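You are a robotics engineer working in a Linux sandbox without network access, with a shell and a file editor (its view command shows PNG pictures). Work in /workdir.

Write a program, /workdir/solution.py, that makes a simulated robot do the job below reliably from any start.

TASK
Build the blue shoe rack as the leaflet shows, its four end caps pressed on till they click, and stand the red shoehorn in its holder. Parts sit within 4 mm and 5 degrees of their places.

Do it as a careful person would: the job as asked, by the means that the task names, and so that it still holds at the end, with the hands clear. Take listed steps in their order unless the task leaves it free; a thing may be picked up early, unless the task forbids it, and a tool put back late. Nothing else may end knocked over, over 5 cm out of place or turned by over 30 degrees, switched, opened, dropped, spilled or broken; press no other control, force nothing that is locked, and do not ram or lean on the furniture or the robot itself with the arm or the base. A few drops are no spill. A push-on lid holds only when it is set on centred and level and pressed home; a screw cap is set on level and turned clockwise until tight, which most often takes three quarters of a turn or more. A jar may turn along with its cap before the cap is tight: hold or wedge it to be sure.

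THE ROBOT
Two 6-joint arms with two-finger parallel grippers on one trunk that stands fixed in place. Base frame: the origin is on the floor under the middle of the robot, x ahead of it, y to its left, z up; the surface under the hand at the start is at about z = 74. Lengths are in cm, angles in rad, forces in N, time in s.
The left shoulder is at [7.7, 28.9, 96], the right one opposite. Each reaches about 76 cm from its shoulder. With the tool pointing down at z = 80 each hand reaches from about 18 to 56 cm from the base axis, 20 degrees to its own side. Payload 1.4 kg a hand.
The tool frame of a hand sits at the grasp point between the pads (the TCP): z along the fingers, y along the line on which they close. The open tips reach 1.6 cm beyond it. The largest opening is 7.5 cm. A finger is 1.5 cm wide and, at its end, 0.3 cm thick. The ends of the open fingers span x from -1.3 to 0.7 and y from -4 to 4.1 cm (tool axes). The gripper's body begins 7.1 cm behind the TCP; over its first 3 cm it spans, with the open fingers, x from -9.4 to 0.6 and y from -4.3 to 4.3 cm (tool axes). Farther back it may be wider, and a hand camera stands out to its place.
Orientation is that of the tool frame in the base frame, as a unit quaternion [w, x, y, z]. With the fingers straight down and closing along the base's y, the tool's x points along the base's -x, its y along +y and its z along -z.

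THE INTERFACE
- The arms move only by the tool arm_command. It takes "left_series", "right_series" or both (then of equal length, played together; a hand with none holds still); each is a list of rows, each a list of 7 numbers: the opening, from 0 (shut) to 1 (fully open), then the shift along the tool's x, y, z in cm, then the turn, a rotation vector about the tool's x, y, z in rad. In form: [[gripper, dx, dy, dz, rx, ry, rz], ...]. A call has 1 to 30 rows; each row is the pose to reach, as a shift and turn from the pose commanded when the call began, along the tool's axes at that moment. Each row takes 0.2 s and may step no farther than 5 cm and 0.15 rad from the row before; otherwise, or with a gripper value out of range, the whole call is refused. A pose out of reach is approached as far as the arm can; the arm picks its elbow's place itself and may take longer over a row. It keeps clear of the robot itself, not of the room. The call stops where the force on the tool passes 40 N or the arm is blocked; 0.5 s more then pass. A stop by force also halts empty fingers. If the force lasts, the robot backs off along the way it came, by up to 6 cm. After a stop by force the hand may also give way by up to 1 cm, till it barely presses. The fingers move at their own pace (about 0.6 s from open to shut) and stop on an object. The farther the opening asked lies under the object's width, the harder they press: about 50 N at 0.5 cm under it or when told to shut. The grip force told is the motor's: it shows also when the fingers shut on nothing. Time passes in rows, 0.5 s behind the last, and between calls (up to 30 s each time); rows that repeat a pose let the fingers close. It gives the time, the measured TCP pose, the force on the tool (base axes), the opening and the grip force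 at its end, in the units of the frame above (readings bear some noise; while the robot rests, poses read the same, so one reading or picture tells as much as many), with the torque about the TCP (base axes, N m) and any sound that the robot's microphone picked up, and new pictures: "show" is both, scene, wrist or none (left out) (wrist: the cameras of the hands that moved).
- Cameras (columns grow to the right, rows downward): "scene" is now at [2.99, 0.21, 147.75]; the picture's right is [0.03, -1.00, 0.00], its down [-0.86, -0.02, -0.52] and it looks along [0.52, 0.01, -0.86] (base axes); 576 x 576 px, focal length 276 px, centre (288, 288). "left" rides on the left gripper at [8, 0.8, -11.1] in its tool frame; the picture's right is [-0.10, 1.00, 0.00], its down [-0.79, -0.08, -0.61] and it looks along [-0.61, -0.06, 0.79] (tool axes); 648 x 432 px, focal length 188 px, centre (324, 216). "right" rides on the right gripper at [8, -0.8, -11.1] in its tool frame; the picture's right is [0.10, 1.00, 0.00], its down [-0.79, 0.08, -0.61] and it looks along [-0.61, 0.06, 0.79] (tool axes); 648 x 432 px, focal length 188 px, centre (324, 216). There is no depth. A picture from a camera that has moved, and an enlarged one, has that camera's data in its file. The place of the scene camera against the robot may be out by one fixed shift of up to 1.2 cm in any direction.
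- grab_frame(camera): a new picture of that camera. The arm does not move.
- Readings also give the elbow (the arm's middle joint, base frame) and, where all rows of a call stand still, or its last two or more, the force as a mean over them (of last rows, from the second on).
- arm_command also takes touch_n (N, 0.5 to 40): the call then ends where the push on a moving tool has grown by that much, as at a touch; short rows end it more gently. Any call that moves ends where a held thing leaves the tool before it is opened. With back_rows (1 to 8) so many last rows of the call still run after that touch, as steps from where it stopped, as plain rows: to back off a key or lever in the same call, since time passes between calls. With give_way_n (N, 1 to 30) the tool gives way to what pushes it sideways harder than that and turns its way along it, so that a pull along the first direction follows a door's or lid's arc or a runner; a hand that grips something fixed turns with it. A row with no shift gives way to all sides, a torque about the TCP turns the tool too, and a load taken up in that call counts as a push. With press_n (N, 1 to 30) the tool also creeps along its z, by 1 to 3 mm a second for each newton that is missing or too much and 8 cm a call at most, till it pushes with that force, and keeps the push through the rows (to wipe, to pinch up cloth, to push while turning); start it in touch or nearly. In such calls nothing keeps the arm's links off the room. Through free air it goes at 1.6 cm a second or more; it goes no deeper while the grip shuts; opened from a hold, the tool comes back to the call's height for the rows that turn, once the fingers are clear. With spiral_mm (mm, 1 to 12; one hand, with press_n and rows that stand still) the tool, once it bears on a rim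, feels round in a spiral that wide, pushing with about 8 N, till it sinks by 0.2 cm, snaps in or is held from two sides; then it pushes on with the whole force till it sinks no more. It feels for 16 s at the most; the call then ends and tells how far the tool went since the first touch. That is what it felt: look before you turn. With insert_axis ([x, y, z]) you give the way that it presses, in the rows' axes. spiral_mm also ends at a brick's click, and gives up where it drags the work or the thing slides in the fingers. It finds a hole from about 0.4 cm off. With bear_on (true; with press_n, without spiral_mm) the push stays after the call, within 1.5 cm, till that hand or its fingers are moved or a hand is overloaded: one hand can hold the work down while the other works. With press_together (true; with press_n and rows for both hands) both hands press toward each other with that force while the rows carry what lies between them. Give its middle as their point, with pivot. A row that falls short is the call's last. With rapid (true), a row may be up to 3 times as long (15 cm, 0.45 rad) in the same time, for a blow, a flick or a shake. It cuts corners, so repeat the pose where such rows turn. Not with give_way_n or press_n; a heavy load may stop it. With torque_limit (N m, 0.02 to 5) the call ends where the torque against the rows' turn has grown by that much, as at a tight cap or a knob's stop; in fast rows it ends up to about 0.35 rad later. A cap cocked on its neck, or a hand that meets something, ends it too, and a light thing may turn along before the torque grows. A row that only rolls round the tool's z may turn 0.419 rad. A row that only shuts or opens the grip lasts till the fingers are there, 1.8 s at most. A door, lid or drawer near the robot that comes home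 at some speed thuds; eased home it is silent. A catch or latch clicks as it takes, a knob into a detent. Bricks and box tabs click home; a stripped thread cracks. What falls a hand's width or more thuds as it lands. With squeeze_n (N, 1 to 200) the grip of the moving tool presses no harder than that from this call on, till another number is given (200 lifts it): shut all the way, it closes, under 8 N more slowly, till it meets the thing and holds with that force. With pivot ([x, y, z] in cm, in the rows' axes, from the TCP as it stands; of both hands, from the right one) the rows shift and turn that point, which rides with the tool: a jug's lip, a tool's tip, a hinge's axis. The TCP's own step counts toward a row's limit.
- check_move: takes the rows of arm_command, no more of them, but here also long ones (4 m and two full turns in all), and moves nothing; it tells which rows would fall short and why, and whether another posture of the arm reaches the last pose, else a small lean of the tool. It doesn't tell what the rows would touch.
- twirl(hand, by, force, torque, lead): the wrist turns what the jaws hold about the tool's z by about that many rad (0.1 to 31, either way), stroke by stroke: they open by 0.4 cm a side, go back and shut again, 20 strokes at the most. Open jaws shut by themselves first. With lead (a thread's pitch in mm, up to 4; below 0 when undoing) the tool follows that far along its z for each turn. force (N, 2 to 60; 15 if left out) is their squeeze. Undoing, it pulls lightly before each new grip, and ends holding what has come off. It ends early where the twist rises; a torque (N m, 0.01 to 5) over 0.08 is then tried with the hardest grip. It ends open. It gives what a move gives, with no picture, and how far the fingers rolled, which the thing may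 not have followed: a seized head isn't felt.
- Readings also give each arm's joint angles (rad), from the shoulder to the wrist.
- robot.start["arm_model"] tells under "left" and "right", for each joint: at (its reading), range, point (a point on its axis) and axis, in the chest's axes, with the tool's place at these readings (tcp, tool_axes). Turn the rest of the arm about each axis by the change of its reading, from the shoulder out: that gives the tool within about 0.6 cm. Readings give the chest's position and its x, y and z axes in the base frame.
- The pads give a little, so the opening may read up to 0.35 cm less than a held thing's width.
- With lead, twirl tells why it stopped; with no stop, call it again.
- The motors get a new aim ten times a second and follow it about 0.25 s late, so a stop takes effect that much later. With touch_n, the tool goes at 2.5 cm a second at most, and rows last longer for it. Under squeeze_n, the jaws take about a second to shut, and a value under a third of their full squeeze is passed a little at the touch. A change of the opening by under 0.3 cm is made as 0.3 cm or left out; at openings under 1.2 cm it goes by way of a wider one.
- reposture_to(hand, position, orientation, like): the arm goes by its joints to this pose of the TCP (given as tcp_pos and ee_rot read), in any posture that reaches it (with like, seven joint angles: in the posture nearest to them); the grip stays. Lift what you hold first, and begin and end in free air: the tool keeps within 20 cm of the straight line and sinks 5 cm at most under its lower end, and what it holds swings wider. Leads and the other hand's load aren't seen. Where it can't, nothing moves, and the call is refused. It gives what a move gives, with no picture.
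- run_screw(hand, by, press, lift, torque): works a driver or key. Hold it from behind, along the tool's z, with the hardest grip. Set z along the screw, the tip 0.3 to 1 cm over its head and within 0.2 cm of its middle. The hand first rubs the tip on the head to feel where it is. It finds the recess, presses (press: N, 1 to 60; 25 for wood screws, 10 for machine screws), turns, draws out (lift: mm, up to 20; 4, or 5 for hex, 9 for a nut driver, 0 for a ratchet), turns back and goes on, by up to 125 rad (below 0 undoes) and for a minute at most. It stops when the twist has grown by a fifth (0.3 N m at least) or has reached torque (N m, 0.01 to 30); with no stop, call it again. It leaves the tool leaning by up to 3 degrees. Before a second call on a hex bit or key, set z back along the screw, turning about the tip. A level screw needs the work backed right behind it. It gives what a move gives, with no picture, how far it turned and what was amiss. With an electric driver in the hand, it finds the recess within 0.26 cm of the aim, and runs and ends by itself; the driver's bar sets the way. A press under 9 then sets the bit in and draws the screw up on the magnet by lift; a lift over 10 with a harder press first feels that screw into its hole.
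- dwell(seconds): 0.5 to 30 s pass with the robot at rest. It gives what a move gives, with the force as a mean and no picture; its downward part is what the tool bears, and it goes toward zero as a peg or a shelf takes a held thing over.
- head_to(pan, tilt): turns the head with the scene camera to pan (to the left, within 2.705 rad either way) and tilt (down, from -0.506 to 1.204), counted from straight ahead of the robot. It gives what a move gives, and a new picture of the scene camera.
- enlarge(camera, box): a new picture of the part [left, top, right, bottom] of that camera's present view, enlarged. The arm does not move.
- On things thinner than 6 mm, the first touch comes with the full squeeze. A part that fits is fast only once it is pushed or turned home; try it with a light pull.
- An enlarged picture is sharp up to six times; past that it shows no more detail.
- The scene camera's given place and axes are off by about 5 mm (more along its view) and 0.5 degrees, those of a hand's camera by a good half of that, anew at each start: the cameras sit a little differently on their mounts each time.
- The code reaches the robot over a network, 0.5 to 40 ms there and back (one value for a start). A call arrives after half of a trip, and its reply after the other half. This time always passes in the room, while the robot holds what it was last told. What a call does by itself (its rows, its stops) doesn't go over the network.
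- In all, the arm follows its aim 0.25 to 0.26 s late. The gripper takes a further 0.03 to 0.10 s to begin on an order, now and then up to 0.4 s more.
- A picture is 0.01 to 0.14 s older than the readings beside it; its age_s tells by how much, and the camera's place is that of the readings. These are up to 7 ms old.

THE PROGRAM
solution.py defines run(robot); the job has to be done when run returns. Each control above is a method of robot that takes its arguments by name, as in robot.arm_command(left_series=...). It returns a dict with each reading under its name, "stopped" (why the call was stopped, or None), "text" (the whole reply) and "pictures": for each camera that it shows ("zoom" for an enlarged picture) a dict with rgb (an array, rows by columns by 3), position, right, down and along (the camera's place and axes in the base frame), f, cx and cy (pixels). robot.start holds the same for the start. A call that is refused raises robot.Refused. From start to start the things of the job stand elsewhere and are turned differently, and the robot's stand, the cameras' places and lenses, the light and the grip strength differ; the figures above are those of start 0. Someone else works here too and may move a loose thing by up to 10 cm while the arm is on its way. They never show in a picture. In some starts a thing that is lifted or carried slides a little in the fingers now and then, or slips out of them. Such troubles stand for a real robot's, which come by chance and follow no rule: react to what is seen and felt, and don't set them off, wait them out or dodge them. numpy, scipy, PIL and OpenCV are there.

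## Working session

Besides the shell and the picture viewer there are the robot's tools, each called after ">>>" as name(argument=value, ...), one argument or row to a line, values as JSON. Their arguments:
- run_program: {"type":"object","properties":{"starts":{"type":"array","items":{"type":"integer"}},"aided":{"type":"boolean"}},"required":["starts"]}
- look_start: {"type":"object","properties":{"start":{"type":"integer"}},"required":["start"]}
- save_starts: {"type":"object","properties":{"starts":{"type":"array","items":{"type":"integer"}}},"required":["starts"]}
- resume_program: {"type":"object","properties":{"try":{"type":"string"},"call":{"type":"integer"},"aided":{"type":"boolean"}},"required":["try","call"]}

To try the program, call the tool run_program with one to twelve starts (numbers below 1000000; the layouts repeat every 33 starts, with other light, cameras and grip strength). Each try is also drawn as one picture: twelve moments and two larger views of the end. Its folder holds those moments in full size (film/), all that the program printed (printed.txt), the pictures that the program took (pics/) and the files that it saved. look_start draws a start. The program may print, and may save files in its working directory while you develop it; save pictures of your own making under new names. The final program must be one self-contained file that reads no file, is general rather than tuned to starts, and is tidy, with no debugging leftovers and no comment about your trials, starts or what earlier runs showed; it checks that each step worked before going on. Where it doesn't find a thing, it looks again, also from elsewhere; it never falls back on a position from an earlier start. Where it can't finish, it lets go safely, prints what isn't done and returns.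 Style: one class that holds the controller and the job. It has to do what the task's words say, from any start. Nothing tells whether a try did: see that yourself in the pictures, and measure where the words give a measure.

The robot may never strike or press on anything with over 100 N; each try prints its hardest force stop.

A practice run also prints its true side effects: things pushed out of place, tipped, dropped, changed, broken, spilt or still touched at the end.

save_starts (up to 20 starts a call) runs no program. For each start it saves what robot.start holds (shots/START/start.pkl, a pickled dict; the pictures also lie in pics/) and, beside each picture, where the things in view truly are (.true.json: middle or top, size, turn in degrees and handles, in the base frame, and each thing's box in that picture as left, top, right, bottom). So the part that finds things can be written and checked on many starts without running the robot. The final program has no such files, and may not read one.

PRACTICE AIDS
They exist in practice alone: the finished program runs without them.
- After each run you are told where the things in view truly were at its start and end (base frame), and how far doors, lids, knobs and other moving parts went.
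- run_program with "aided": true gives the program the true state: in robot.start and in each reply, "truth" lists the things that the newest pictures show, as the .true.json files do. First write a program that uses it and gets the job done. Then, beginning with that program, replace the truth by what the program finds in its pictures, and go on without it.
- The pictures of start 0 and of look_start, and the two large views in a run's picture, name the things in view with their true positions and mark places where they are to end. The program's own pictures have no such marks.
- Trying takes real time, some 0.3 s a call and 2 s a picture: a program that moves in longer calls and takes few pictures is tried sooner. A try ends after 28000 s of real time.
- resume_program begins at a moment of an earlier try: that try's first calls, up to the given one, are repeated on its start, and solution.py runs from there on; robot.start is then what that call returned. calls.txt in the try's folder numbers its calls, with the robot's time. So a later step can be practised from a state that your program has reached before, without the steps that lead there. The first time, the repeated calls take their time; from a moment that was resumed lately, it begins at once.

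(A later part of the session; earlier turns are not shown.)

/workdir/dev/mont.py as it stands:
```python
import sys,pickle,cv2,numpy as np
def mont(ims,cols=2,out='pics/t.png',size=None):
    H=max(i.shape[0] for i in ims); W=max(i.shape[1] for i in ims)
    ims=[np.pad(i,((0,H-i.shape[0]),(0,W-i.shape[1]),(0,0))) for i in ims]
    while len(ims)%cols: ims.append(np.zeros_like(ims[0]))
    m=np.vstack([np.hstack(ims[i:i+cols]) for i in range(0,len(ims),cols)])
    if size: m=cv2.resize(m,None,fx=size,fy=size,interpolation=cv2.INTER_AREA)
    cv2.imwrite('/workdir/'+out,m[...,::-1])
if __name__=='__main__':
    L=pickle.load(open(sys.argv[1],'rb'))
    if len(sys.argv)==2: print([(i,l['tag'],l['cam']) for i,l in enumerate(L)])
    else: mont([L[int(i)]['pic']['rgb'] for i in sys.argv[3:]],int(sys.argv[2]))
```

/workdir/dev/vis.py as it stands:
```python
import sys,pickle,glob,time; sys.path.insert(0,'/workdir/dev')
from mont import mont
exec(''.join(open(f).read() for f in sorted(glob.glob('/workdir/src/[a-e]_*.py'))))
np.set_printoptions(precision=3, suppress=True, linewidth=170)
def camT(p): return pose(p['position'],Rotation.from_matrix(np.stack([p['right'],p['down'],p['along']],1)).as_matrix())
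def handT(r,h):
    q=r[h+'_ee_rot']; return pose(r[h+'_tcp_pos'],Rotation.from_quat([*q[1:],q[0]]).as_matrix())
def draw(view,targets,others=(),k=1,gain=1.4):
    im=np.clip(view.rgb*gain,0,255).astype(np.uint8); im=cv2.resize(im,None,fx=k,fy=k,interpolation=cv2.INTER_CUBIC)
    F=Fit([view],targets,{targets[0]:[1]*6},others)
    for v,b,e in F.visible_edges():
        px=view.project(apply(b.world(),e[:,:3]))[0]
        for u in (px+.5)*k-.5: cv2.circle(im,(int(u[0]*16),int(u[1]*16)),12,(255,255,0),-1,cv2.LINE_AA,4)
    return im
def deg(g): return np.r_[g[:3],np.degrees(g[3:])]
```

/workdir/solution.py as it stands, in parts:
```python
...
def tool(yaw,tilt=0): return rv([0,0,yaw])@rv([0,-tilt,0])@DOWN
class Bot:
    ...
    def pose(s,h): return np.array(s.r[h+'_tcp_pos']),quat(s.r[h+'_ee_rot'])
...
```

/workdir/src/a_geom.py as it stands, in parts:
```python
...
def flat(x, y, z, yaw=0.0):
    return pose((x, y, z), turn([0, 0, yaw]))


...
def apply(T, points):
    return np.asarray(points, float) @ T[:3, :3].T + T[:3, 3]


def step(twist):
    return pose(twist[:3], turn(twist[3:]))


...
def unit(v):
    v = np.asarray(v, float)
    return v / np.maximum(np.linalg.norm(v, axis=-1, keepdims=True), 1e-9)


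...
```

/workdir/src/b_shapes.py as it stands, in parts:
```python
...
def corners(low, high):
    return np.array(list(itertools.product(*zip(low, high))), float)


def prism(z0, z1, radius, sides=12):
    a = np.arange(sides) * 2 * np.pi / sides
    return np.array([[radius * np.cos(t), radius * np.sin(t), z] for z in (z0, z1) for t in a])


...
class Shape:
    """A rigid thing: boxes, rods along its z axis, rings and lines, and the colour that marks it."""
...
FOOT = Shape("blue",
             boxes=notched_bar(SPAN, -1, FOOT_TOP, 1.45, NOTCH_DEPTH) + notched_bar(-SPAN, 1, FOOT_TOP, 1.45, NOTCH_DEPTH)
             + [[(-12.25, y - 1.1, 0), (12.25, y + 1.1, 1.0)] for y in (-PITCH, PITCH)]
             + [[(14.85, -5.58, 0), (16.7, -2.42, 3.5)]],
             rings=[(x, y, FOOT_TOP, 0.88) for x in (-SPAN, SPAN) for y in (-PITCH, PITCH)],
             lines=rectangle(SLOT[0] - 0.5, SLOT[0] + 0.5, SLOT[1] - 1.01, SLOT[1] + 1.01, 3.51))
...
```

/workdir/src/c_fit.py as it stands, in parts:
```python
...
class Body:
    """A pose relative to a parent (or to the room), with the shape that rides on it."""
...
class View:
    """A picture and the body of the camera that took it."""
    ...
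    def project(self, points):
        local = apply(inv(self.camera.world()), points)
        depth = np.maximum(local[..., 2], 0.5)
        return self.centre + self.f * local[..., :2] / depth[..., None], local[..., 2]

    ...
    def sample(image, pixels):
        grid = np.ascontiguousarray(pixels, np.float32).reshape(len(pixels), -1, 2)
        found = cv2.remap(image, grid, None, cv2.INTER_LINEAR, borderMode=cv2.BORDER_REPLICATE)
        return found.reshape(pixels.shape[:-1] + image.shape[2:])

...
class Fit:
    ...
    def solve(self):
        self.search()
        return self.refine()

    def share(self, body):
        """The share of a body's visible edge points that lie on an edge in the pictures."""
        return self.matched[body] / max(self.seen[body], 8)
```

View /workdir/pics/t.png

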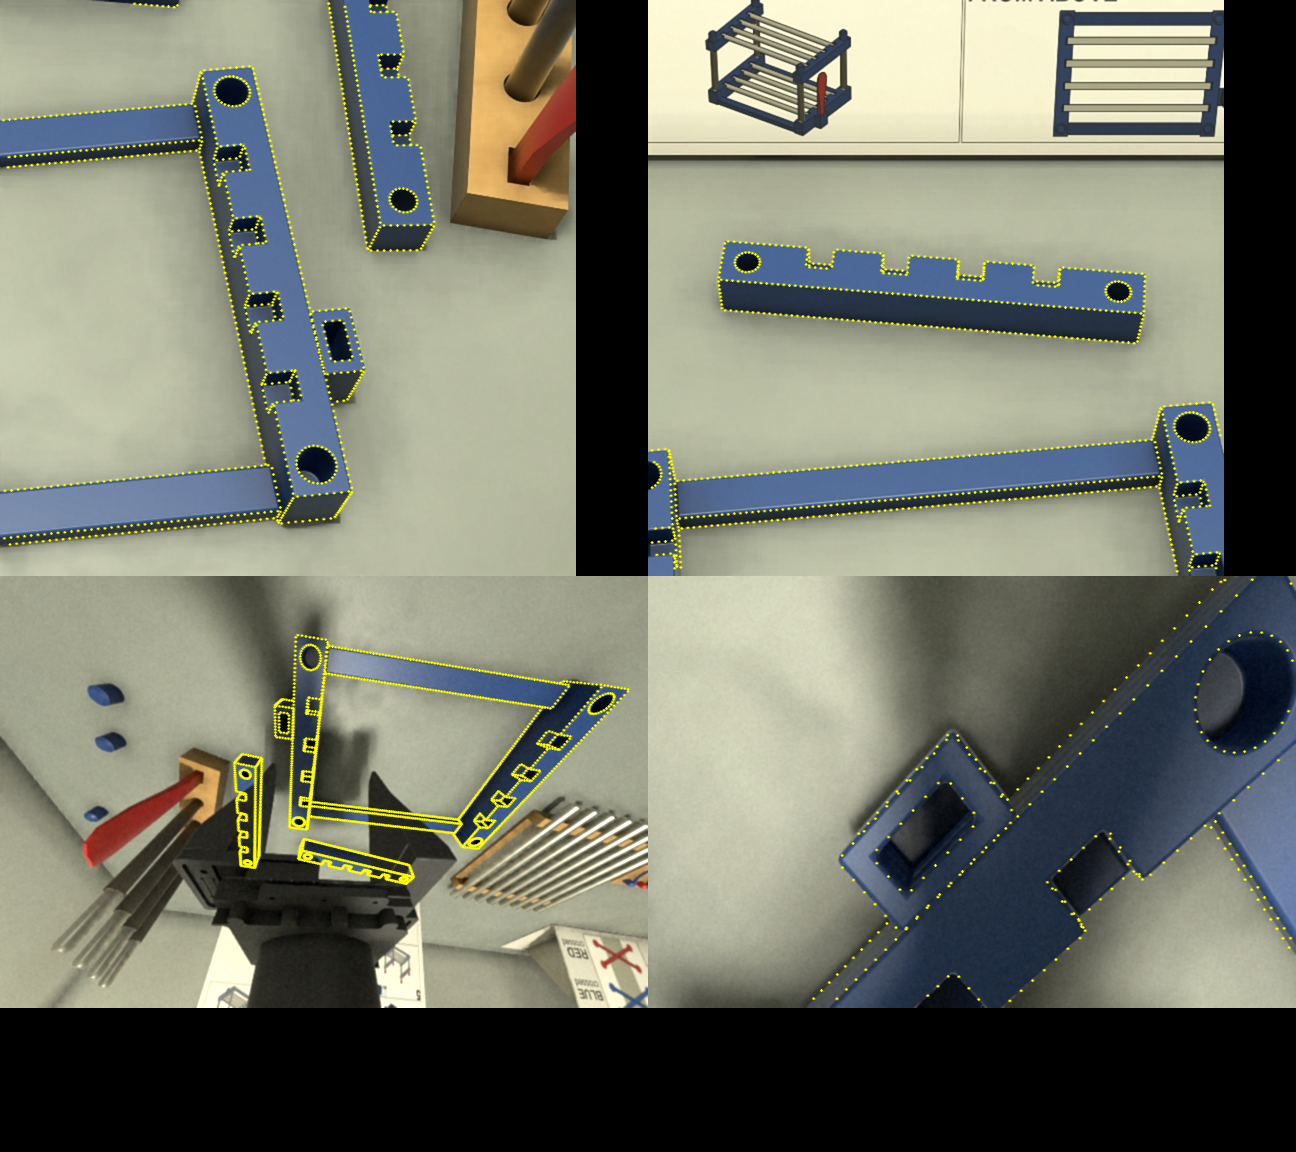

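```bash
cd /workdir; cat > src/d_kin.py <<'E'

# ---------------------------------------------------------------- the arms

def spin(axis, angle):
    """Turns about a coordinate axis, for an array of angles."""
    angle = np.asarray(angle, float)
    R = np.zeros(angle.shape + (3, 3))
    i, j = (axis + 1) % 3, (axis + 2) % 3
    R[..., axis, axis] = 1
    R[..., i, i] = R[..., j, j] = np.cos(angle)
    R[..., j, i], R[..., i, j] = np.sin(angle), -np.sin(angle)
    return R


class Kinematics:
    """One arm's six joints: base turn, shoulder, elbow, wrist pitch, wrist swing and roll."""
    UPPER, FORE, WRIST, TIP = 26.4, np.array([-6.0, 0, 24.5]), 7.2, np.array([4.4, 0, 16.8])

    def __init__(self, side, model):
        self.sign = 1 if side == "right" else -1
        self.base = np.array([6.0, -30.0 * self.sign, 96.0])
        self.low, self.high = np.delete(np.array(model["range"]), 2, 0).T

    def links(self, q):
        """Tool poses, and the points and axes of the joints, for joint angles of shape (..., 6)."""
        q, s = np.asarray(q, float), self.sign
        A = spin(2, s * q[..., 0])
        shoulder = self.base + 2 * A[..., 0]
        elbow = shoulder + self.UPPER * (A @ spin(1, q[..., 1]))[..., 2]
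        wrist = elbow + A @ spin(1, q[..., 1] + q[..., 2]) @ self.FORE
        W = A @ spin(1, q[..., 1:4].sum(-1))
        swing = wrist + self.WRIST * W[..., 2]
        R = W @ spin(0, s * (q[..., 4] - np.pi / 2)) @ spin(2, s * q[..., 5])
        T = np.zeros(q.shape[:-1] + (4, 4))
        T[..., :3, :3], T[..., :3, 3], T[..., 3, 3] = R, swing + R @ self.TIP, 1
        points = np.stack([self.base + 0 * shoulder, shoulder, elbow, wrist, swing, swing], -2)
        axes = np.stack([s * A[..., 2], A[..., 1], A[..., 1], A[..., 1], s * W[..., 0], s * R[..., 2]], -2)
        return T, points, axes

    def forward(self, q):
        return self.links(q)[0]

    def inverse(self, T):
        """Joint angles for tool poses of shape (..., 4, 4), and how far they keep from their limits."""
        R, s = T[..., :3, :3], self.sign
        swing = T[..., :3, 3] - R @ self.TIP - self.base
        heading = np.arctan2(swing[..., 1], swing[..., 0])
        local = spin(2, -heading) @ R
        lean = -np.arcsin(np.clip(local[..., 1, 2], -1, 1))
        pitch = np.arctan2(local[..., 0, 2], local[..., 2, 2]) % (2 * np.pi)
        rest = spin(0, -lean) @ spin(1, -pitch) @ local
        out = np.hypot(swing[..., 0], swing[..., 1]) - 2 - self.WRIST * np.sin(pitch)
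        up = swing[..., 2] - self.WRIST * np.cos(pitch)
        fore = np.linalg.norm(self.FORE)
        cosine = (out ** 2 + up ** 2 - self.UPPER ** 2 - fore ** 2) / (2 * self.UPPER * fore)
        bend = np.arccos(np.clip(cosine, -1, 1))
        shoulder = np.arctan2(out, up) - np.arctan2(fore * np.sin(bend), self.UPPER + fore * np.cos(bend))
        elbow = bend - np.arctan2(self.FORE[0], self.FORE[2])
        q = np.stack([s * heading, shoulder, elbow, pitch - shoulder - elbow, np.pi / 2 + s * lean,
                      s * np.arctan2(rest[..., 1, 0], rest[..., 0, 0])], -1)
        room = np.minimum(q - self.low, self.high - q).min(-1)
        return q, np.minimum(room, np.where(cosine < 1, bend - 0.25, 0.75 - cosine))

E
cat > dev/exp.py <<'E'

import pickle, time
np.set_printoptions(precision=3, suppress=True, linewidth=160)
LOG=[]
def handT(r,h):
    q=r[h+'_ee_rot']; return pose(r[h+'_tcp_pos'],Rotation.from_quat([*q[1:],q[0]]).as_matrix())
class Bot:
    def __init__(s,robot):
        s.robot=robot; s.r=robot.start; s.g={h:1. for h in ('left','right')}
        s.cmd={h:handT(s.r,h) for h in s.g}; s.kin={h:Kinematics(h,s.r['arm_model'][h]) for h in s.g}
    def rows(s,h,Ts,hold=2,**kw):
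        rows=[[s.g[h],*map(float,gap(s.cmd[h],T))] for T in Ts]; rows+=rows[-1:]*hold
        s.r=s.robot.arm_command(**{h+'_series':rows},**kw); s.cmd[h]=Ts[-1]
        if s.r['stopped']: print('STOP',s.r['stopped']); s.cmd[h]=handT(s.r,h)
    def joint(s,h,T,**kw):
        K=s.kin[h]; q0=K.inverse(s.cmd[h])[0]; q1,m=K.inverse(T); assert m>0,(q1,m)
        for n in range(1,200):
            Ts=K.forward(np.linspace(q0,q1,n+1)); g=np.array([gap(a,b) for a,b in zip(Ts,Ts[1:])])
            if np.linalg.norm(g[:,:3],axis=1).max()<4 and np.linalg.norm(g[:,3:],axis=1).max()<.12: break
        Ts=list(Ts[1:])
        while Ts: s.rows(h,Ts[:18],hold=2 if len(Ts)<=18 else 0,**kw); Ts=Ts[18:]
    def line(s,h,T,v=1,**kw):
        g=gap(s.cmd[h],T); n=int(max(1,np.ceil(np.linalg.norm(g[:3])/v),np.ceil(np.linalg.norm(g[3:])/.1)))
        s.rows(h,[s.cmd[h]@step(g*k/n) for k in range(1,n+1)],**kw)
    def grip(s,h,g,**kw): s.g[h]=g; s.rows(h,[s.cmd[h]],hold=5,**kw)
    def rep(s,h,tag=''):
        T=handT(s.r,h); print(tag,'t',s.r['t'],'p',T[:3,3],'err',T[:3,3]-s.cmd[h][:3,3],'F',s.r[h+'_contact_force'],'w',s.r[h+'_gripper_width'],s.r['stopped'])
    def snap(s,cam,box=None,tag=''):
        r=s.robot.enlarge(camera=cam,box=box) if box else s.robot.grab_frame(camera=cam)
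        p=r['pictures']['zoom' if box else cam]
        LOG.append(dict(tag=tag,cam=cam,pic=p,read={k:v for k,v in s.r.items() if k!='pictures'},truth=r.get('truth'),zoom=bool(box)))
        return p
    def zoom(s,cam,c,P,half,tag=''):
        d=np.asarray(P,float)-c['position']; z=d@c['along']; u,v=c['cx']+c['f']*(d@c['right'])/z,c['cy']+c['f']*(d@c['down'])/z
        k=1 if cam=='scene' else 1.5
        return s.snap(cam,[int(u-half*k),int(v-half),int(u+half*k),int(v+half)],tag)
def save(): pickle.dump(LOG,open('log.pkl','wb'))
E
cat src/[a-d]_*.py dev/exp.py > solution.py; cat >> solution.py <<'E'
def run(robot):
    t0=time.time()
    b=Bot(robot); rng=np.random.default_rng(1)
    foot=np.array([t for t in robot.start['truth'] if 'foot' in t['name']][0]['centre'])
    sc=robot.start['pictures']['scene']
    b.zoom('scene',sc,foot,70,'foot'); b.zoom('scene',sc,foot+[0,13,0],48,'foot'); b.zoom('scene',sc,foot-[0,13,0],48,'foot')
    b.zoom('scene',sc,[54,28,76],55,'tray'); b.zoom('scene',sc,[54,-38,82],55,'stand')
    for h in('left','right'):
        K=b.kin[h]; home=b.cmd[h].copy()
        b.joint(h,tool([26,-25*K.sign,102],0,0.2))
        b.joint(h,tool([33,-8*K.sign,98],0.5*K.sign,0.2))
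        n=0
        while n<22:
            p=foot+[rng.uniform(-14,9),rng.uniform(-13,13),rng.uniform(8,26)]
            rad=np.arctan2(*(p-K.base)[1::-1]); T=tool(p,rad+rng.uniform(-1.3,1.3),rng.uniform(-.1,.8))
            if K.inverse(T)[1]<.05: continue
            Ts=K.forward(np.linspace(K.inverse(b.cmd[h])[0],K.inverse(T)[0],20))
            pts=np.array([apply(t,[[8,0,-11],[0,0,1.6],[-9,0,-7]]) for t in Ts])
            if pts[...,2].min()<81.5 or pts[...,1].min()<-23 or pts[...,0].max()>66: continue
            c=apply(inv(T),foot)-[8,0,-11]
            if unit(c)@[-.35,0,.94]<.72: continue
            b.joint(h,T); b.snap(h,tag='cal'); n+=1
        b.joint(h,tool([33,-8*K.sign,100],0.5*K.sign,0.2))
        if h=='right':
            p=np.array([40,0,108.]); ray=unit(p-sc['position']); z=unit(np.array([.3,1,0])-ray*(ray@[.3,1,0]))
            for x in (ray,np.cross(ray,z),-np.cross(ray,z)):
                T=pose(p,np.stack([x,np.cross(z,x),z],1)); print(K.inverse(T))
                if K.inverse(T)[1]>0:
                    b.joint(h,T); b.zoom('scene',sc,p-8*z,110,'hand')
        b.joint(h,tool([26,-25*K.sign,102],0,0.2))
        b.joint(h,tool([24,-42*K.sign,100],0,0.2))
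        if h=='right':
            b.joint(h,tool([24,-42*K.sign,104],-.6,0.9))
            for g in (0,.5,1):
                b.grip(h,g); b.snap(h,[150,150,480,370],tag='fingers')
    save(); print(time.time()-t0)
E
```

```text
(no output)
```

>>> run_program(
  starts=[1,3],
  aided=true,
)

```text
start 1: the program ran to its end; ended at 150 s after 116 calls; force stops 0; side effects: none; picture: runs/007_start1/film.png
truly, at the start (base frame, cm): blue rack foot middle [56.3, -7.3, 75.8], turned -89.0 degrees; steel rail middle [55.6, 38.1, 76.0], turned -8.0 degrees; steel rail middle [55.2, 35.0, 76.0], turned -8.0 degrees; steel rail middle [54.8, 31.9, 76.0], turned -8.0 degrees; steel rail middle [54.3, 28.9, 76.0], turned -8.0 degrees; steel rail middle [53.9, 25.8, 76.0], turned -8.0 degrees; steel rail middle [53.5, 22.7, 76.0], turned -8.0 degrees; steel rail middle [53.1, 19.6, 76.0], turned -8.0 degrees; steel rail middle [52.7, 16.6, 76.0], turned -8.0 degrees; grey rack post middle [48.9, -45.2, 84.1], turned -93.0 degrees; grey rack post middle [53.5, -45.5, 84.1], turned -93.0 degrees; grey rack post middle [58.2, -45.8, 84.1], turned -93.0 degrees; grey rack post middle [62.9, -46.0, 84.1], turned -93.0 degrees; blue side frame middle [52.6, -27.0, 75.3], turned -94.0 degrees; blue side frame middle [28.1, -19.7, 75.3], turned -10.0 degrees; red shoehorn middle [44.1, -45.5, 82.1], turned -93.0 degrees
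truly, at the end (base frame, cm): blue rack foot middle [56.3, -7.3, 75.8], turned -89.0 degrees; steel rail middle [55.6, 38.1, 76.0], turned -8.0 degrees; steel rail middle [55.2, 35.0, 76.0], turned -8.0 degrees; steel rail middle [54.8, 31.9, 76.0], turned -8.0 degrees; steel rail middle [54.3, 28.9, 76.0], turned -8.0 degrees; steel rail middle [53.9, 25.8, 76.0], turned -8.0 degrees; steel rail middle [53.5, 22.7, 76.0], turned -8.0 degrees; steel rail middle [53.1, 19.6, 76.0], turned -8.0 degrees; steel rail middle [52.7, 16.6, 76.0], turned -8.0 degrees; grey rack post middle [48.9, -45.2, 84.1], turned -93.0 degrees; grey rack post middle [53.5, -45.5, 84.1], turned -93.0 degrees; grey rack post middle [58.2, -45.8, 84.1], turned -93.0 degrees; grey rack post middle [62.9, -46.0, 84.1], turned -93.0 degrees; blue side frame middle [52.6, -27.0, 75.3], turned -94.0 degrees; blue side frame middle [28.1, -19.7, 75.3], turned -10.0 degrees; red shoehorn middle [44.1, -45.5, 82.1], turned -93.0 degrees
(array([ 0.444,  0.103,  2.372, -1.171,  0.613, -0.527]), np.float64(0.3650912329082012))
(array([ 0.473,  0.314,  2.443, -1.443,  0.64 , -2.111]), np.float64(-0.051453060180371324))
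(array([ 0.35 ,  0.297,  2.152, -1.188,  0.522,  1.093]), np.float64(0.34807209606937706))
161.3863182067871

start 3: the program ran to its end; ended at 168 s after 117 calls; force stops 0; side effects: none; picture: runs/007_start3/film.png
truly, at the start (base frame, cm): blue rack foot middle [37.3, -3.9, 75.8], turned -84.0 degrees; steel rail middle [50.1, 42.8, 76.0], turned -1.0 degrees; steel rail middle [50.1, 39.7, 76.0], turned -1.0 degrees; steel rail middle [50.0, 36.6, 76.0], turned -1.0 degrees; steel rail middle [50.0, 33.5, 76.0], turned -1.0 degrees; steel rail middle [49.9, 30.4, 76.0], turned -1.0 degrees; steel rail middle [49.9, 27.3, 76.0], turned -1.0 degrees; steel rail middle [49.9, 24.2, 76.0], turned -1.0 degrees; steel rail middle [49.8, 21.1, 76.0], turned -1.0 degrees; grey rack post middle [49.2, -29.9, 84.1], turned -101.0 degrees; grey rack post middle [53.8, -30.8, 84.1], turned -101.0 degrees; grey rack post middle [58.5, -31.7, 84.1], turned -101.0 degrees; grey rack post middle [63.1, -32.6, 84.1], turned -101.0 degrees; blue side frame middle [52.7, -23.1, 75.3], turned -89.0 degrees; blue side frame middle [58.5, -2.6, 75.3], turned -5.0 degrees; red shoehorn middle [44.5, -29.5, 82.1], turned -101.0 degrees
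truly, at the end (base frame, cm): blue rack foot middle [37.3, -3.9, 75.8], turned -84.0 degrees; steel rail middle [50.1, 42.8, 76.0], turned -1.0 degrees; steel rail middle [50.1, 39.7, 76.0], turned -1.0 degrees; steel rail middle [50.0, 36.6, 76.0], turned -1.0 degrees; steel rail middle [50.0, 33.5, 76.0], turned -1.0 degrees; steel rail middle [49.9, 30.4, 76.0], turned -1.0 degrees; steel rail middle [49.9, 27.3, 76.0], turned -1.0 degrees; steel rail middle [49.9, 24.2, 76.0], turned -1.0 degrees; steel rail middle [49.8, 21.1, 76.0], turned -1.0 degrees; grey rack post middle [49.2, -29.9, 84.1], turned -101.0 degrees; grey rack post middle [53.8, -30.8, 84.1], turned -101.0 degrees; grey rack post middle [58.5, -31.7, 84.1], turned -101.0 degrees; grey rack post middle [63.1, -32.6, 84.1], turned -101.0 degrees; blue side frame middle [52.7, -23.1, 75.3], turned -89.0 degrees; blue side frame middle [58.5, -2.6, 75.3], turned -5.0 degrees; red shoehorn middle [44.5, -29.5, 82.1], turned -101.0 degrees
(array([ 0.447,  0.094,  2.371, -1.148,  0.619, -0.541]), np.float64(0.3882837315155032))
(array([ 0.474,  0.304,  2.445, -1.422,  0.646, -2.124]), np.float64(-0.06414990550078192))
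(array([ 0.351,  0.288,  2.154, -1.164,  0.527,  1.077]), np.float64(0.37167128939634253))
200.29381394386292
```

```bash
cd /workdir; ls runs; for r in runs/*007* runs/*008*; do cat $r/printed.txt; done
```

```text
002_start1
003_start1
004_start3
005_start3
006_start3
007_start1
007_start3
(array([ 0.444,  0.103,  2.372, -1.171,  0.613, -0.527]), np.float64(0.3650912329082012))
(array([ 0.473,  0.314,  2.443, -1.443,  0.64 , -2.111]), np.float64(-0.051453060180371324))
(array([ 0.35 ,  0.297,  2.152, -1.188,  0.522,  1.093]), np.float64(0.34807209606937706))
161.3863182067871
(array([ 0.447,  0.094,  2.371, -1.148,  0.619, -0.541]), np.float64(0.3882837315155032))
(array([ 0.474,  0.304,  2.445, -1.422,  0.646, -2.124]), np.float64(-0.06414990550078192))
(array([ 0.351,  0.288,  2.154, -1.164,  0.527,  1.077]), np.float64(0.37167128939634253))
200.29381394386292cat: 'runs/*008*/printed.txt': No such file or directory
```

```bash
cd /workdir; cat > dev/t2.py <<'E'
from vis import *
L=pickle.load(open('runs/007_start1/log.pkl','rb'))
ims=[]
def wire(v,body,col=(255,255,0)):
    pass
for l in L:
    if l['tag']=='hand':
        T=handT(l['read'],'right'); v=View(l['pic'],Body(camT(l['pic'])))
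        ray=inv(T)[:3,:3]@unit(T[:3,3]-v.camera.T[:3,3]); k=np.argmax(abs(ray)); a=1-k
        us=np.arange(-14,14,1/24); zs=np.arange(-32,5,1/24)
        Z,U=np.meshgrid(zs,us); P=np.zeros(Z.shape+(3,)); P[...,2]=Z; P[...,a]=U; P[...,k]=-4 if k==0 else 0
        im=np.clip(255*(View.sample(v.rgb,v.project(apply(T,P))[0])/255)**.55,0,255).astype(np.uint8)
        for z in range(-30,5,2):
            for u in range(-12,14,2): cv2.circle(im,((z+32)*24,(u+14)*24),4 if z%10==0 and u%10==0 else 1,(255,255,0),-1)
        ims.append(im); print(k,ray)
for l in L:
    if l['tag']=='fingers':
        print(l['read']['right_gripper_width'],l['pic']['f'],l['pic']['cx'],l['pic']['cy'])
        ims.append(np.clip(255*(l['pic']['rgb']/255)**.5,0,255).astype(np.uint8))
a=np.hstack(ims[:2]); b=np.hstack(ims[2:]); a=np.pad(a,((0,0),(0,b.shape[1]-a.shape[1]),(0,0)))
cv2.imwrite('pics/t.png',np.vstack([a,b])[...,::-1])
E
python3 dev/t2.py
```

```text
0 [ 1.    -0.019  0.012]
1 [ 0.008 -1.     0.007]
0.0 369.8 341.7 129.6
3.81 369.8 341.7 129.6
7.51 369.8 341.7 129.6
```

View /workdir/pics/t.png

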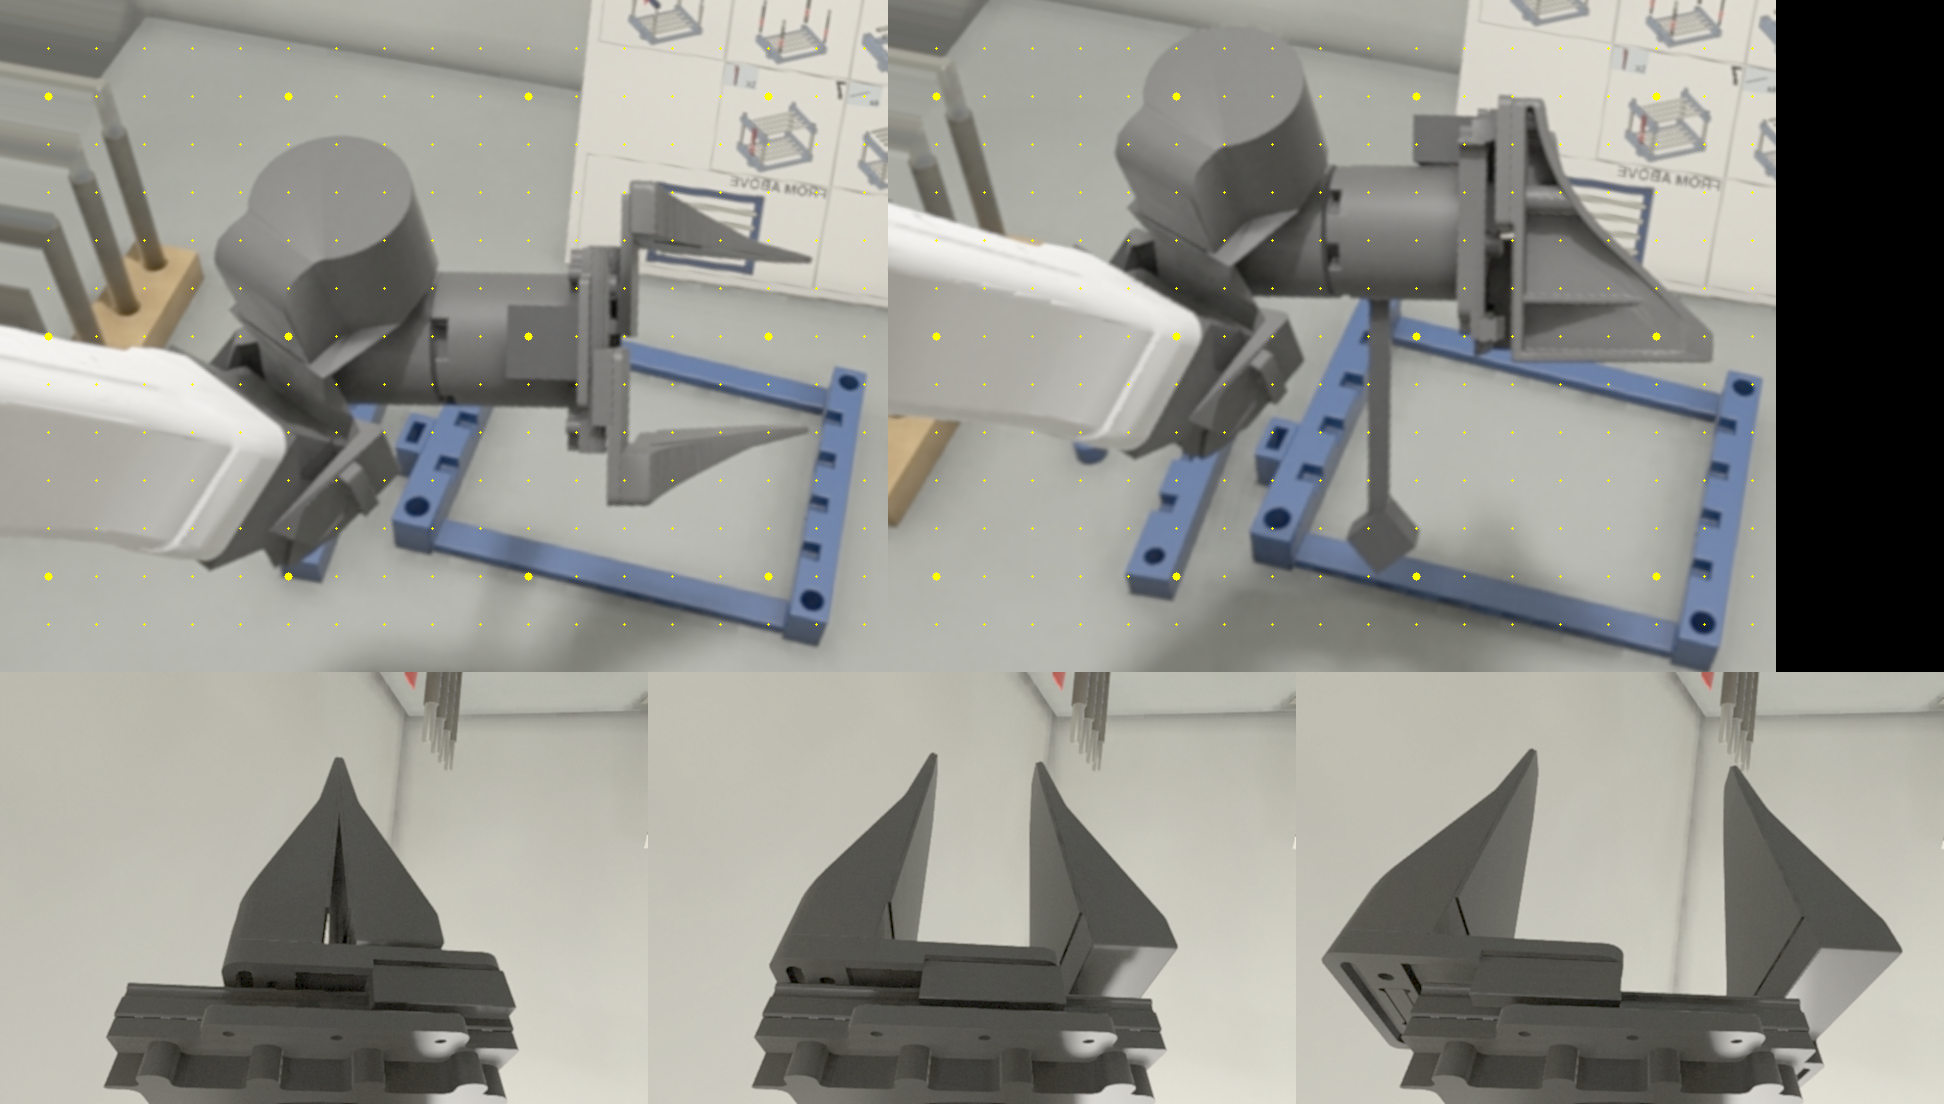

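```bash
cd /workdir; cat >> src/b_shapes.py <<'E'

HAND = Shape("grey", solids=[corners((-9.4, -4.4, -8.4), (0.8, 4.4, -6.0)), prism(-18, -8, 3.0) - [4.4, 0, 0],
                             corners((-2, -1.7, -12.1), (7, 1.7, -10.9))])
CAMERA_CASE = Shape("grey", solids=[corners((6.8, -2.1, -12.9), (9.8, 2.1, -9.9))])
FINGERS = [Shape("grey", solids=[[(x, side * y, z) for z, back, thick in slices for x in (0.75, back) for y in (-0.03, thick)]
                                 for slices in (((1.75, -0.7, 0.25), (0.6, -1.6, 0.5), (-0.6, -2.8, 0.85)),
                                                ((-0.6, -2.8, 0.85), (-5, -9.3, 2.9), (-6.3, -9.3, 2.9)))])
           for side in (-1, 1)]
E
cat > dev/t3.py <<'E'
from vis import *
out={}
for s in (1,3):
    L=pickle.load(open(f'runs/007_start{s}/log.pkl','rb'))
    tr=[t for t in L[0]['truth'] if 'foot' in t['name']][0]
    foot=Body(flat(*tr['centre'][:2],74,np.radians(tr['yaw']))@pose((-0.92,0,0)),FOOT)
    D=[]
    for l in L:
        if l['tag']!='cal': continue
        h=l['cam']; T=handT(l['read'],h); hand=Body(T.copy(),HAND); c=Body(inv(T)@camT(l['pic']),parent=hand)
        oth=[hand]+[Body(pose((0,sd*3.75,0)),f,hand) for sd,f in zip((-1,1),FINGERS)]
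        v=View(l['pic'],c); F=Fit([v],[foot],{hand:[.7,.7,.7,.05,.05,.05]},oth).solve()
        D.append(dict(h=h,read=T,true=hand.T,share=F.share(foot),n=F.seen[foot],q=l['read'][h+'_joint angles'],F=l['read'][h+'_contact_force']))
    print(s,[(round(d['share'],2),d['n']) for d in D]); out[s]=D
pickle.dump(out,open('dev/cal.pkl','wb'))
E
python3 dev/t3.py; cat > dev/t4.py <<'E'
from vis import *
out=pickle.load(open('dev/cal.pkl','rb')); AM=pickle.load(open('shots/0/start.pkl','rb'))['arm_model']
for s,h in((1,'right'),(3,'left')):
    K=Kinematics(h,AM[h]); print(s,h)
    for d in out[s]:
        if d['h']==h and d['share']>.7:
            q=K.inverse(d['read'])[0]; print(np.round(q,2),np.round(np.degrees(K.inverse(d['true'])[0]-q),2),np.round(d['true'][:3,3]-d['read'][:3,3],2))
E
python3 dev/t4.py
```

```text
1 [(0.86, 1405), (0.87, 1054), (0.85, 1119), (0.87, 1427), (0.92, 839), (0.83, 1264), (0.89, 1243), (0.88, 1071), (0.84, 1198), (0.83, 1015), (0.83, 1263), (0.81, 884), (0.89, 1220), (0.84, 778), (0.86, 1371), (0.88, 825), (0.87, 1188), (0.91, 1146), (0.89, 1204), (0.86, 981), (0.88, 767), (0.88, 1310), (0.86, 1390), (0.87, 1302), (0.79, 663), (0.84, 1088), (0.88, 747), (0.85, 1052), (0.88, 1261), (0.87, 1342), (0.89, 844), (0.84, 872), (0.84, 1019), (0.87, 901), (0.89, 879), (0.81, 1026), (0.88, 1053), (0.76, 964), (0.87, 1061), (0.86, 1072), (0.89, 882), (0.88, 603), (0.85, 945), (0.82, 1297)]
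3 [(0.88, 951), (0.96, 976), (0.91, 1006), (0.88, 682), (0.86, 827), (0.93, 922), (0.82, 738), (0.82, 1131), (0.91, 1452), (0.95, 709), (0.91, 881), (0.93, 864), (0.88, 1239), (0.94, 600), (0.87, 1111), (0.93, 596), (0.89, 1250), (0.86, 975), (0.85, 1227), (0.88, 1222), (0.9, 1025), (0.91, 848), (0.92, 1169), (0.92, 1106), (0.84, 695), (0.93, 646), (0.91, 829), (0.9, 1003), (0.86, 1111), (0.94, 1400), (0.89, 847), (0.93, 865), (0.95, 687), (0.86, 973), (0.88, 1064), (0.9, 1162), (0.94, 1086), (0.83, 1116), (0.86, 1051), (0.95, 761), (0.93, 1315), (0.95, 878), (0.91, 623), (0.9, 1313)]
1 right
[ 0.34  0.65  0.83  1.36  1.49 -0.29] [ -0.18   6.87 -11.28   8.23   0.13  -3.77] [ 0.32 -0.37 -0.4 ]
[0.46 0.65 0.89 1.43 1.65 0.48] [-0.34  5.36 -8.29  6.38  0.13 -4.12] [ 0.18 -0.55 -0.31]
[ 0.53  0.7   0.98  1.37  1.15 -1.34] [-0.93  2.55 -2.94  3.65 -0.13 -4.47] [ 0.26 -0.73 -0.65]
[0.68 0.93 1.07 0.64 1.86 0.47] [-0.86  4.21 -7.1   6.26 -0.44 -4.77] [ 0.44 -0.96 -0.78]
[0.4  0.56 1.07 0.84 1.8  0.28] [ 0.28  6.26 -9.75  7.74  1.1  -3.3 ] [ 0.41 -0.15 -0.9 ]
[ 0.5   0.59  1.06  1.07  1.4  -0.38] [-0.02  5.36 -8.35  6.95  0.87 -3.46] [ 0.43 -0.34 -0.56]
[0.41 1.11 0.54 1.21 1.72 0.49] [ -0.41   9.59 -17.24  11.78  -0.02  -3.79] [-0.56 -0.93 -0.93]
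[0.57 0.49 1.45 0.67 1.76 0.32] [-0.39  3.58 -4.55  4.57 -0.01 -4.16] [ 0.26 -0.58 -0.87]
[ 0.36  0.56  1.36  1.05  1.09 -1.22] [-0.34  3.77 -5.29  5.61  0.1  -4.29] [ 0.26 -0.31 -0.45]
[ 0.59  0.68  0.88  1.17  1.42 -0.35] [-0.12  5.29 -8.34  6.74  0.42 -4.05] [ 0.32 -0.4  -0.66]
[0.36 0.96 0.72 1.37 1.56 0.02] [ -0.24   7.02 -12.05   8.94   0.09  -3.71] [-0.14 -0.59 -0.37]
[0.63 0.8  0.88 0.88 1.71 0.21] [ -0.5    6.38 -10.47   8.    -0.3   -4.38] [ 0.42 -0.59 -1.04]
[0.31 0.53 1.27 0.66 1.64 0.09] [-0.17  4.68 -6.48  5.73  0.13 -3.64] [ 0.39 -0.37 -1.12]
[ 0.53  0.64  1.64  0.12  1.57 -0.  ] [-0.23  3.43 -5.36  5.8   0.38 -3.86] [ 0.48 -0.44 -1.03]
[ 0.31  0.59  1.32  0.99  1.56 -0.04] [ 0.11  4.06 -5.91  5.64  0.44 -3.43] [ 0.08 -0.29 -0.32]
[ 0.18  1.02  0.84  0.86  1.56 -0.04] [ 0.03  5.42 -8.79  6.88  0.29 -3.49] [-0.14 -0.36 -1.  ]
[ 0.27  0.77  1.11  0.79  1.48 -0.18] [ 0.12  5.21 -8.03  6.81  0.22 -3.52] [ 0.18 -0.18 -0.93]
[0.34 0.78 1.14 1.   1.58 0.06] [-0.16  4.57 -7.44  6.48  0.08 -3.73] [ 0.14 -0.42 -0.3 ]
[ 0.51  0.65  1.05  1.16  1.31 -0.73] [-0.49  5.06 -7.65  6.68  0.32 -4.  ] [ 0.47 -0.56 -0.57]
[0.46 0.95 0.99 1.25 1.51 0.8 ] [-0.56  4.12 -6.78  5.48 -0.2  -4.72] [ 0.1  -0.66 -0.17]
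[0.32 0.47 1.49 0.62 1.89 0.47] [ 0.21  4.38 -6.24  5.99  0.31 -3.43] [ 0.15 -0.09 -0.77]
[0.41 0.86 1.11 1.05 1.71 0.89] [-0.49  4.11 -6.6   5.59  0.19 -4.27] [ 0.05 -0.71 -0.35]
3 left
[0.62 0.43 1.74 0.89 1.73 1.11] [-0.33  0.76 -0.21 -0.3   1.15 -1.22] [ 0.39  0.46 -0.39]
[0.74 0.65 1.24 1.32 1.57 0.12] [-0.18  1.8  -1.69  0.16  1.82 -0.58] [ 0.86  0.15 -0.54]
[0.74 0.89 0.84 1.27 1.68 0.71] [ 0.11  2.44 -3.26  1.71  1.95 -0.35] [ 0.53  0.2  -0.55]
[1.01 1.05 0.53 1.41 2.31 1.34] [-0.17 -1.16  2.76 -2.28  0.81 -1.74] [ 0.31  0.23 -0.08]
[ 0.61  0.53  1.62  0.53  0.93 -0.87] [ 0.87  1.09 -0.68 -0.26  1.98 -0.11] [ 0.16 -0.32 -0.67]
[ 0.55  0.19  1.83  0.6   1.14 -0.63] [ 0.19  0.87  0.13 -1.04  1.27 -0.45] [ 0.45  0.03 -0.59]
[ 0.73  0.42  1.38  0.97  1.04 -0.93] [ 0.92  1.2  -0.77 -0.41  1.97  0.03] [ 0.25 -0.43 -0.59]
[0.63 0.71 1.27 1.09 1.61 0.72] [ 0.33  1.38 -1.41  0.66  1.86 -0.38] [ 0.34  0.16 -0.45]
[0.94 0.08 1.68 1.2  1.84 0.98] [-0.08  0.55  0.02 -0.18  1.56 -0.89] [ 0.46  0.29 -0.26]
[1.17 0.64 1.15 0.82 1.93 0.55] [-0.2   0.53 -0.2   0.02  0.63 -1.18] [ 0.39  0.2  -0.31]
[1.19 0.46 1.48 0.7  2.16 0.76] [-0.65  0.1   0.58 -0.76  0.5  -1.82] [ 0.63  0.46 -0.25]
[ 1.01  0.27  1.46  0.98  1.49 -0.19] [ 0.87  1.91 -1.4   0.28  2.34  0.07] [ 0.34 -0.41 -0.57]
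[1.21 0.   1.8  0.94 2.14 0.9 ] [-0.16  0.79 -0.25 -0.17  1.54 -1.04] [ 0.55  0.14 -0.12]
[ 0.8   0.7   0.94  1.02  1.11 -0.72] [ 1.28  2.68 -4.02  1.91  2.95  0.08] [ 0.18 -0.65 -0.52]
[ 0.95  0.25  1.98  0.74  1.51 -0.32] [-0.21  1.78 -1.38  0.44  1.5  -0.76] [ 0.72  0.06 -0.36]
[0.88 0.43 1.32 0.79 1.79 0.31] [ 0.66  1.58 -1.52  0.57  2.05 -0.35] [ 0.29 -0.26 -0.37]
[0.86 0.61 1.42 1.06 1.69 1.22] [ 0.01  0.54  0.31 -0.49  1.75 -0.88] [ 0.35  0.42 -0.56]
[1.16 0.72 1.25 0.77 1.91 0.68] [-0.13  0.18  0.75 -0.71  0.93 -1.28] [ 0.35  0.36 -0.44]
[1.08 0.5  1.46 0.9  1.7  0.42] [ 0.12  1.71 -1.13  0.32  1.92 -0.54] [ 0.57  0.03 -0.66]
[ 0.67  0.37  1.42  1.06  1.47 -0.34] [ 0.59  1.09 -0.31 -0.67  2.04 -0.23] [ 0.46 -0.11 -0.53]
[1.03 0.22 1.51 0.98 2.   0.72] [-0.12  1.05 -0.55 -0.1   1.34 -1.1 ] [ 0.56  0.09 -0.28]
[0.76 0.73 0.71 1.38 1.75 0.5 ] [ 1.03  3.27 -4.9   2.48  2.76  0.34] [ 0.31 -0.38 -0.36]
```

```bash
cd /workdir; cat > dev/t4.py <<'E'
from vis import *
out=pickle.load(open('dev/cal.pkl','rb')); AM=pickle.load(open('shots/0/start.pkl','rb'))['arm_model']
def twist(T,p,a): return np.r_[T[:3,:3].T@np.cross(a,T[:3,3]-p),T[:3,:3].T@a]
def basis(K,q,F):
    T,P,A=K.links(q); J=np.stack([twist(T,p,a) for p,a in zip(P,A)],1)
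    ms=[(1.5,(P[1]+P[2])/2),(1.,(P[2]+P[3])/2),(.45,P[3]),(.4,P[4]),(.7,apply(T,[-4.4,0,-10]))]
    first=[0,0,1,2,3,4]
    tau=np.array([sum(A[j]@np.cross(p-P[j],[0,0,-9.8*m])/100 for m,p in ms[first[j]:]) for j in range(6)])
    base=np.stack([np.r_[T[:3,:3].T@e,0,0,0] for e in np.eye(3)]+[twist(T,np.array([40,0,76]),e) for e in np.eye(3)],1)
    fr=np.array([A[j]@np.cross(T[:3,3]-P[j],F)/100 for j in range(6)])
    links=np.stack([np.r_[T[:3,:3].T@unit(P[j+1]-P[j]),0,0,0] for j in (1,2)],1)
    return dict(off=J,tool=np.eye(6),base=base,flex=(J*tau)[:,1:],sign=(J*np.tanh(tau/.05))[:,3:],fr=(J*np.tanh(fr/.5))[:,:3],links=links,gain=J*(q-[.5,.5,1.2,.8,1.57,0]))
w=np.array([1,1,1,17,17,17.])
for s in out:
  for h in('left','right'):
    K=Kinematics(h,AM[h]); D=[d for d in out[s] if d['h']==h]
    B=[basis(K,K.inverse(d['read'])[0],d['F']) for d in D]; y=np.array([gap(d['read'],d['true']) for d in D])
    print(s,h)
    for keys in (['tool'],['tool','base'],['tool','base','off'],['tool','base','off','flex'],['tool','base','off','flex','sign'],['tool','base','off','flex','fr'],['tool','base','off','flex','gain']):
        A=np.concatenate([np.hstack([b[k] for k in keys])*w[:,None] for b in B]); Y=(y*w).ravel()
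        sd=np.concatenate([{'tool':[.4]*3+[.04]*3,'base':[.1]*3+[.005]*3,'off':[.02]*6,'flex':[.02]*5,'sign':[.01]*3,'fr':[.01]*3,'links':[.2]*2,'gain':[.01]*6}[k] for k in keys])
        th=np.linalg.solve(A.T@A/.05**2+np.diag(sd**-2.),A.T@Y/.05**2); r=(Y-A@th).reshape(-1,6)/w
        print('  ',keys[-1],deg(r.std(0)), np.round(np.degrees(th[-B[0][keys[-1]].shape[1]:]),2))
        if keys[-1]=='flex': print('       tool',deg(th[:6]),'off',np.degrees(th[12:18]))
E
python3 dev/t4.py
```

```text
1 left
   tool [0.225 0.132 0.159 0.659 0.849 0.465] [15.11 24.01 33.   -1.23  1.41  0.73]
   base [0.144 0.15  0.147 0.204 0.39  0.203] [ -0.63  34.44 -10.82   1.41   0.62  -0.3 ]
   off [0.115 0.122 0.128 0.219 0.248 0.163] [-0.    0.25 -0.07  1.02  1.06 -0.13]
   flex [0.117 0.112 0.123 0.226 0.231 0.161] [ 0.05  0.15  0.26 -0.11 -0.  ]
       tool [ 0.199  0.216  0.392 -0.353  0.272 -0.027] off [ 0.024 -0.665 -0.603  0.877  1.077 -0.13 ]
   sign [0.117 0.112 0.123 0.212 0.232 0.158] [ 0.18  0.16 -0.  ]
   fr [0.117 0.11  0.118 0.227 0.226 0.164] [ 0.03 -0.05 -0.01]
   gain [0.116 0.108 0.123 0.226 0.222 0.151] [ 0.3   0.33  0.13 -0.05  0.22 -0.03]
1 right
   tool [0.309 0.249 0.277 1.534 0.927 0.769] [ 17.68 -27.45  33.28   0.2    3.22  -3.67]
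   base [0.243 0.211 0.155 0.483 0.403 0.359] [-18.2  -43.77  -8.39  -1.23   2.49  -0.49]
   off [0.161 0.141 0.083 0.336 0.26  0.209] [-0.67  1.82 -2.07  3.49  0.1  -0.79]
   flex [0.159 0.143 0.079 0.33  0.254 0.208] [-0.02  0.21 -0.03  0.75  0.  ]
       tool [-0.041 -0.001  0.018 -0.105  0.029 -3.179] off [-0.644  2.136 -3.32   3.581  0.087 -0.795]
   sign [0.157 0.141 0.077 0.316 0.261 0.208] [ 0.27 -0.12  0.  ]
   fr [0.16  0.142 0.079 0.329 0.253 0.201] [ 0.03 -0.01 -0.01]
   gain [0.151 0.118 0.083 0.305 0.258 0.269] [-0.81 -0.56 -0.14  0.16 -0.25 -0.14]
3 left
   tool [0.22  0.218 0.13  0.6   1.016 0.247] [-11.02  15.75  31.08  -1.26   0.03   0.86]
   base [0.197 0.141 0.149 0.413 0.402 0.173] [ 19.94  13.92 -10.41   1.    -0.64  -0.77]
   off [0.119 0.153 0.094 0.345 0.307 0.187] [ 0.36  0.04  0.79 -0.59  1.33 -0.09]
   flex [0.114 0.152 0.088 0.344 0.31  0.187] [0.   0.16 0.38 0.39 0.  ]
       tool [-0.294  0.229  0.209 -0.297  0.173 -0.158] off [ 0.387  0.019 -0.01  -0.793  1.356 -0.105]
   sign [0.107 0.15  0.088 0.355 0.316 0.181] [0.15 0.16 0.  ]
   fr [0.108 0.148 0.092 0.339 0.314 0.185] [ 0.05  0.1  -0.08]
   gain [0.116 0.144 0.087 0.352 0.309 0.202] [-0.27 -0.14  0.03 -0.14 -0.02 -0.12]
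3 right
   tool [0.524 0.256 0.182 1.069 1.349 0.629] [ 14.39 -19.47   1.96   1.58   1.8    2.9 ]
   base [0.166 0.177 0.17  0.576 0.65  0.349] [ 15.36 -69.77 -25.98  -1.74   0.14  -0.24]
   off [0.093 0.125 0.086 0.406 0.356 0.2  ] [-0.61  0.65 -0.09  1.6   1.15  0.73]
   flex [0.093 0.125 0.086 0.383 0.268 0.179] [-0.02 -0.25  0.96  0.75  0.  ]
       tool [-0.084  0.189 -0.133  0.215  0.317  2.417] off [-0.63   1.066  0.72   1.741  1.13   0.723]
   sign [0.086 0.123 0.086 0.38  0.287 0.173] [0.16 0.14 0.  ]
   fr [0.092 0.125 0.085 0.384 0.27  0.179] [ 0.   -0.04  0.03]
   gain [0.088 0.119 0.084 0.374 0.266 0.185] [-0.48 -0.72 -0.01 -0.16 -0.03 -0.16]
```

```bash
cd /workdir; python3 - <<'E'
s=open('dev/t4.py').read()
s=s.replace("def basis(K,q,F):","def basis(K,q,F,qp):").replace("links=links,","links=links,dir=J*np.tanh((q-qp)/.03),")
s=s.replace("B=[basis(K,K.inverse(d['read'])[0],d['F']) for d in D]; y=np.array([gap(d['read'],d['true']) for d in D])","B=[basis(K,K.inverse(d['read'])[0],d['F'],K.inverse(p['read'])[0]) for p,d in zip(D,D[1:])]; y=np.array([gap(d['read'],d['true']) for d in D[1:]])")
s=s.replace("'links':[.2]*2","'links':[.2]*2,'dir':[.01]*6")
i=s.index("for keys in ("); j=s.index("):\n",i)
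s=s[:i]+"for keys in (['tool','base','off','flex','dir'],['tool','base','off','flex','dir','sign'],['tool','base','off','flex','dir','gain'],['tool','base','off','flex','dir','links']"+s[j:]
open('dev/t4.py','w').write(s)
E
python3 dev/t4.py
```

```text
1 left
   dir [0.104 0.109 0.114 0.218 0.245 0.151] [-0.03 -0.1  -0.02 -0.01 -0.12 -0.07]
   sign [0.104 0.109 0.114 0.213 0.243 0.152] [ 0.14  0.07 -0.  ]
   gain [0.103 0.105 0.113 0.214 0.244 0.133] [ 0.44  0.37  0.02 -0.14  0.35  0.09]
   links [0.104 0.103 0.115 0.224 0.234 0.15 ] [15.37 -0.76]
1 right
   dir [0.15  0.138 0.089 0.308 0.249 0.209] [-0.06 -0.08 -0.03 -0.01 -0.05 -0.16]
   sign [0.145 0.137 0.088 0.298 0.259 0.211] [ 0.26 -0.16  0.  ]
   gain [0.145 0.115 0.092 0.296 0.249 0.257] [-0.89 -0.31 -0.1   0.21 -0.22  0.04]
   links [0.152 0.127 0.088 0.3   0.249 0.207] [-8.14 -8.41]
3 left
   dir [0.117 0.124 0.081 0.36  0.298 0.218] [-0.13 -0.09 -0.04 -0.03 -0.05 -0.04]
   sign [0.111 0.122 0.081 0.371 0.305 0.21 ] [0.12 0.16 0.  ]
   gain [0.115 0.126 0.08  0.361 0.297 0.216] [ 0.06 -0.1   0.1   0.03 -0.05 -0.06]
   links [0.115 0.124 0.082 0.365 0.292 0.219] [-1.54  5.1 ]
3 right
   dir [0.097 0.122 0.087 0.37  0.248 0.157] [-0.05 -0.09 -0.08 -0.07 -0.05 -0.07]
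   sign [0.091 0.118 0.087 0.371 0.259 0.153] [ 0.19  0.1  -0.  ]
   gain [0.092 0.114 0.085 0.364 0.249 0.191] [-0.51 -0.72 -0.07 -0.25  0.01 -0.12]
   links [0.096 0.12  0.083 0.358 0.254 0.166] [-2.55 -9.2 ]
```

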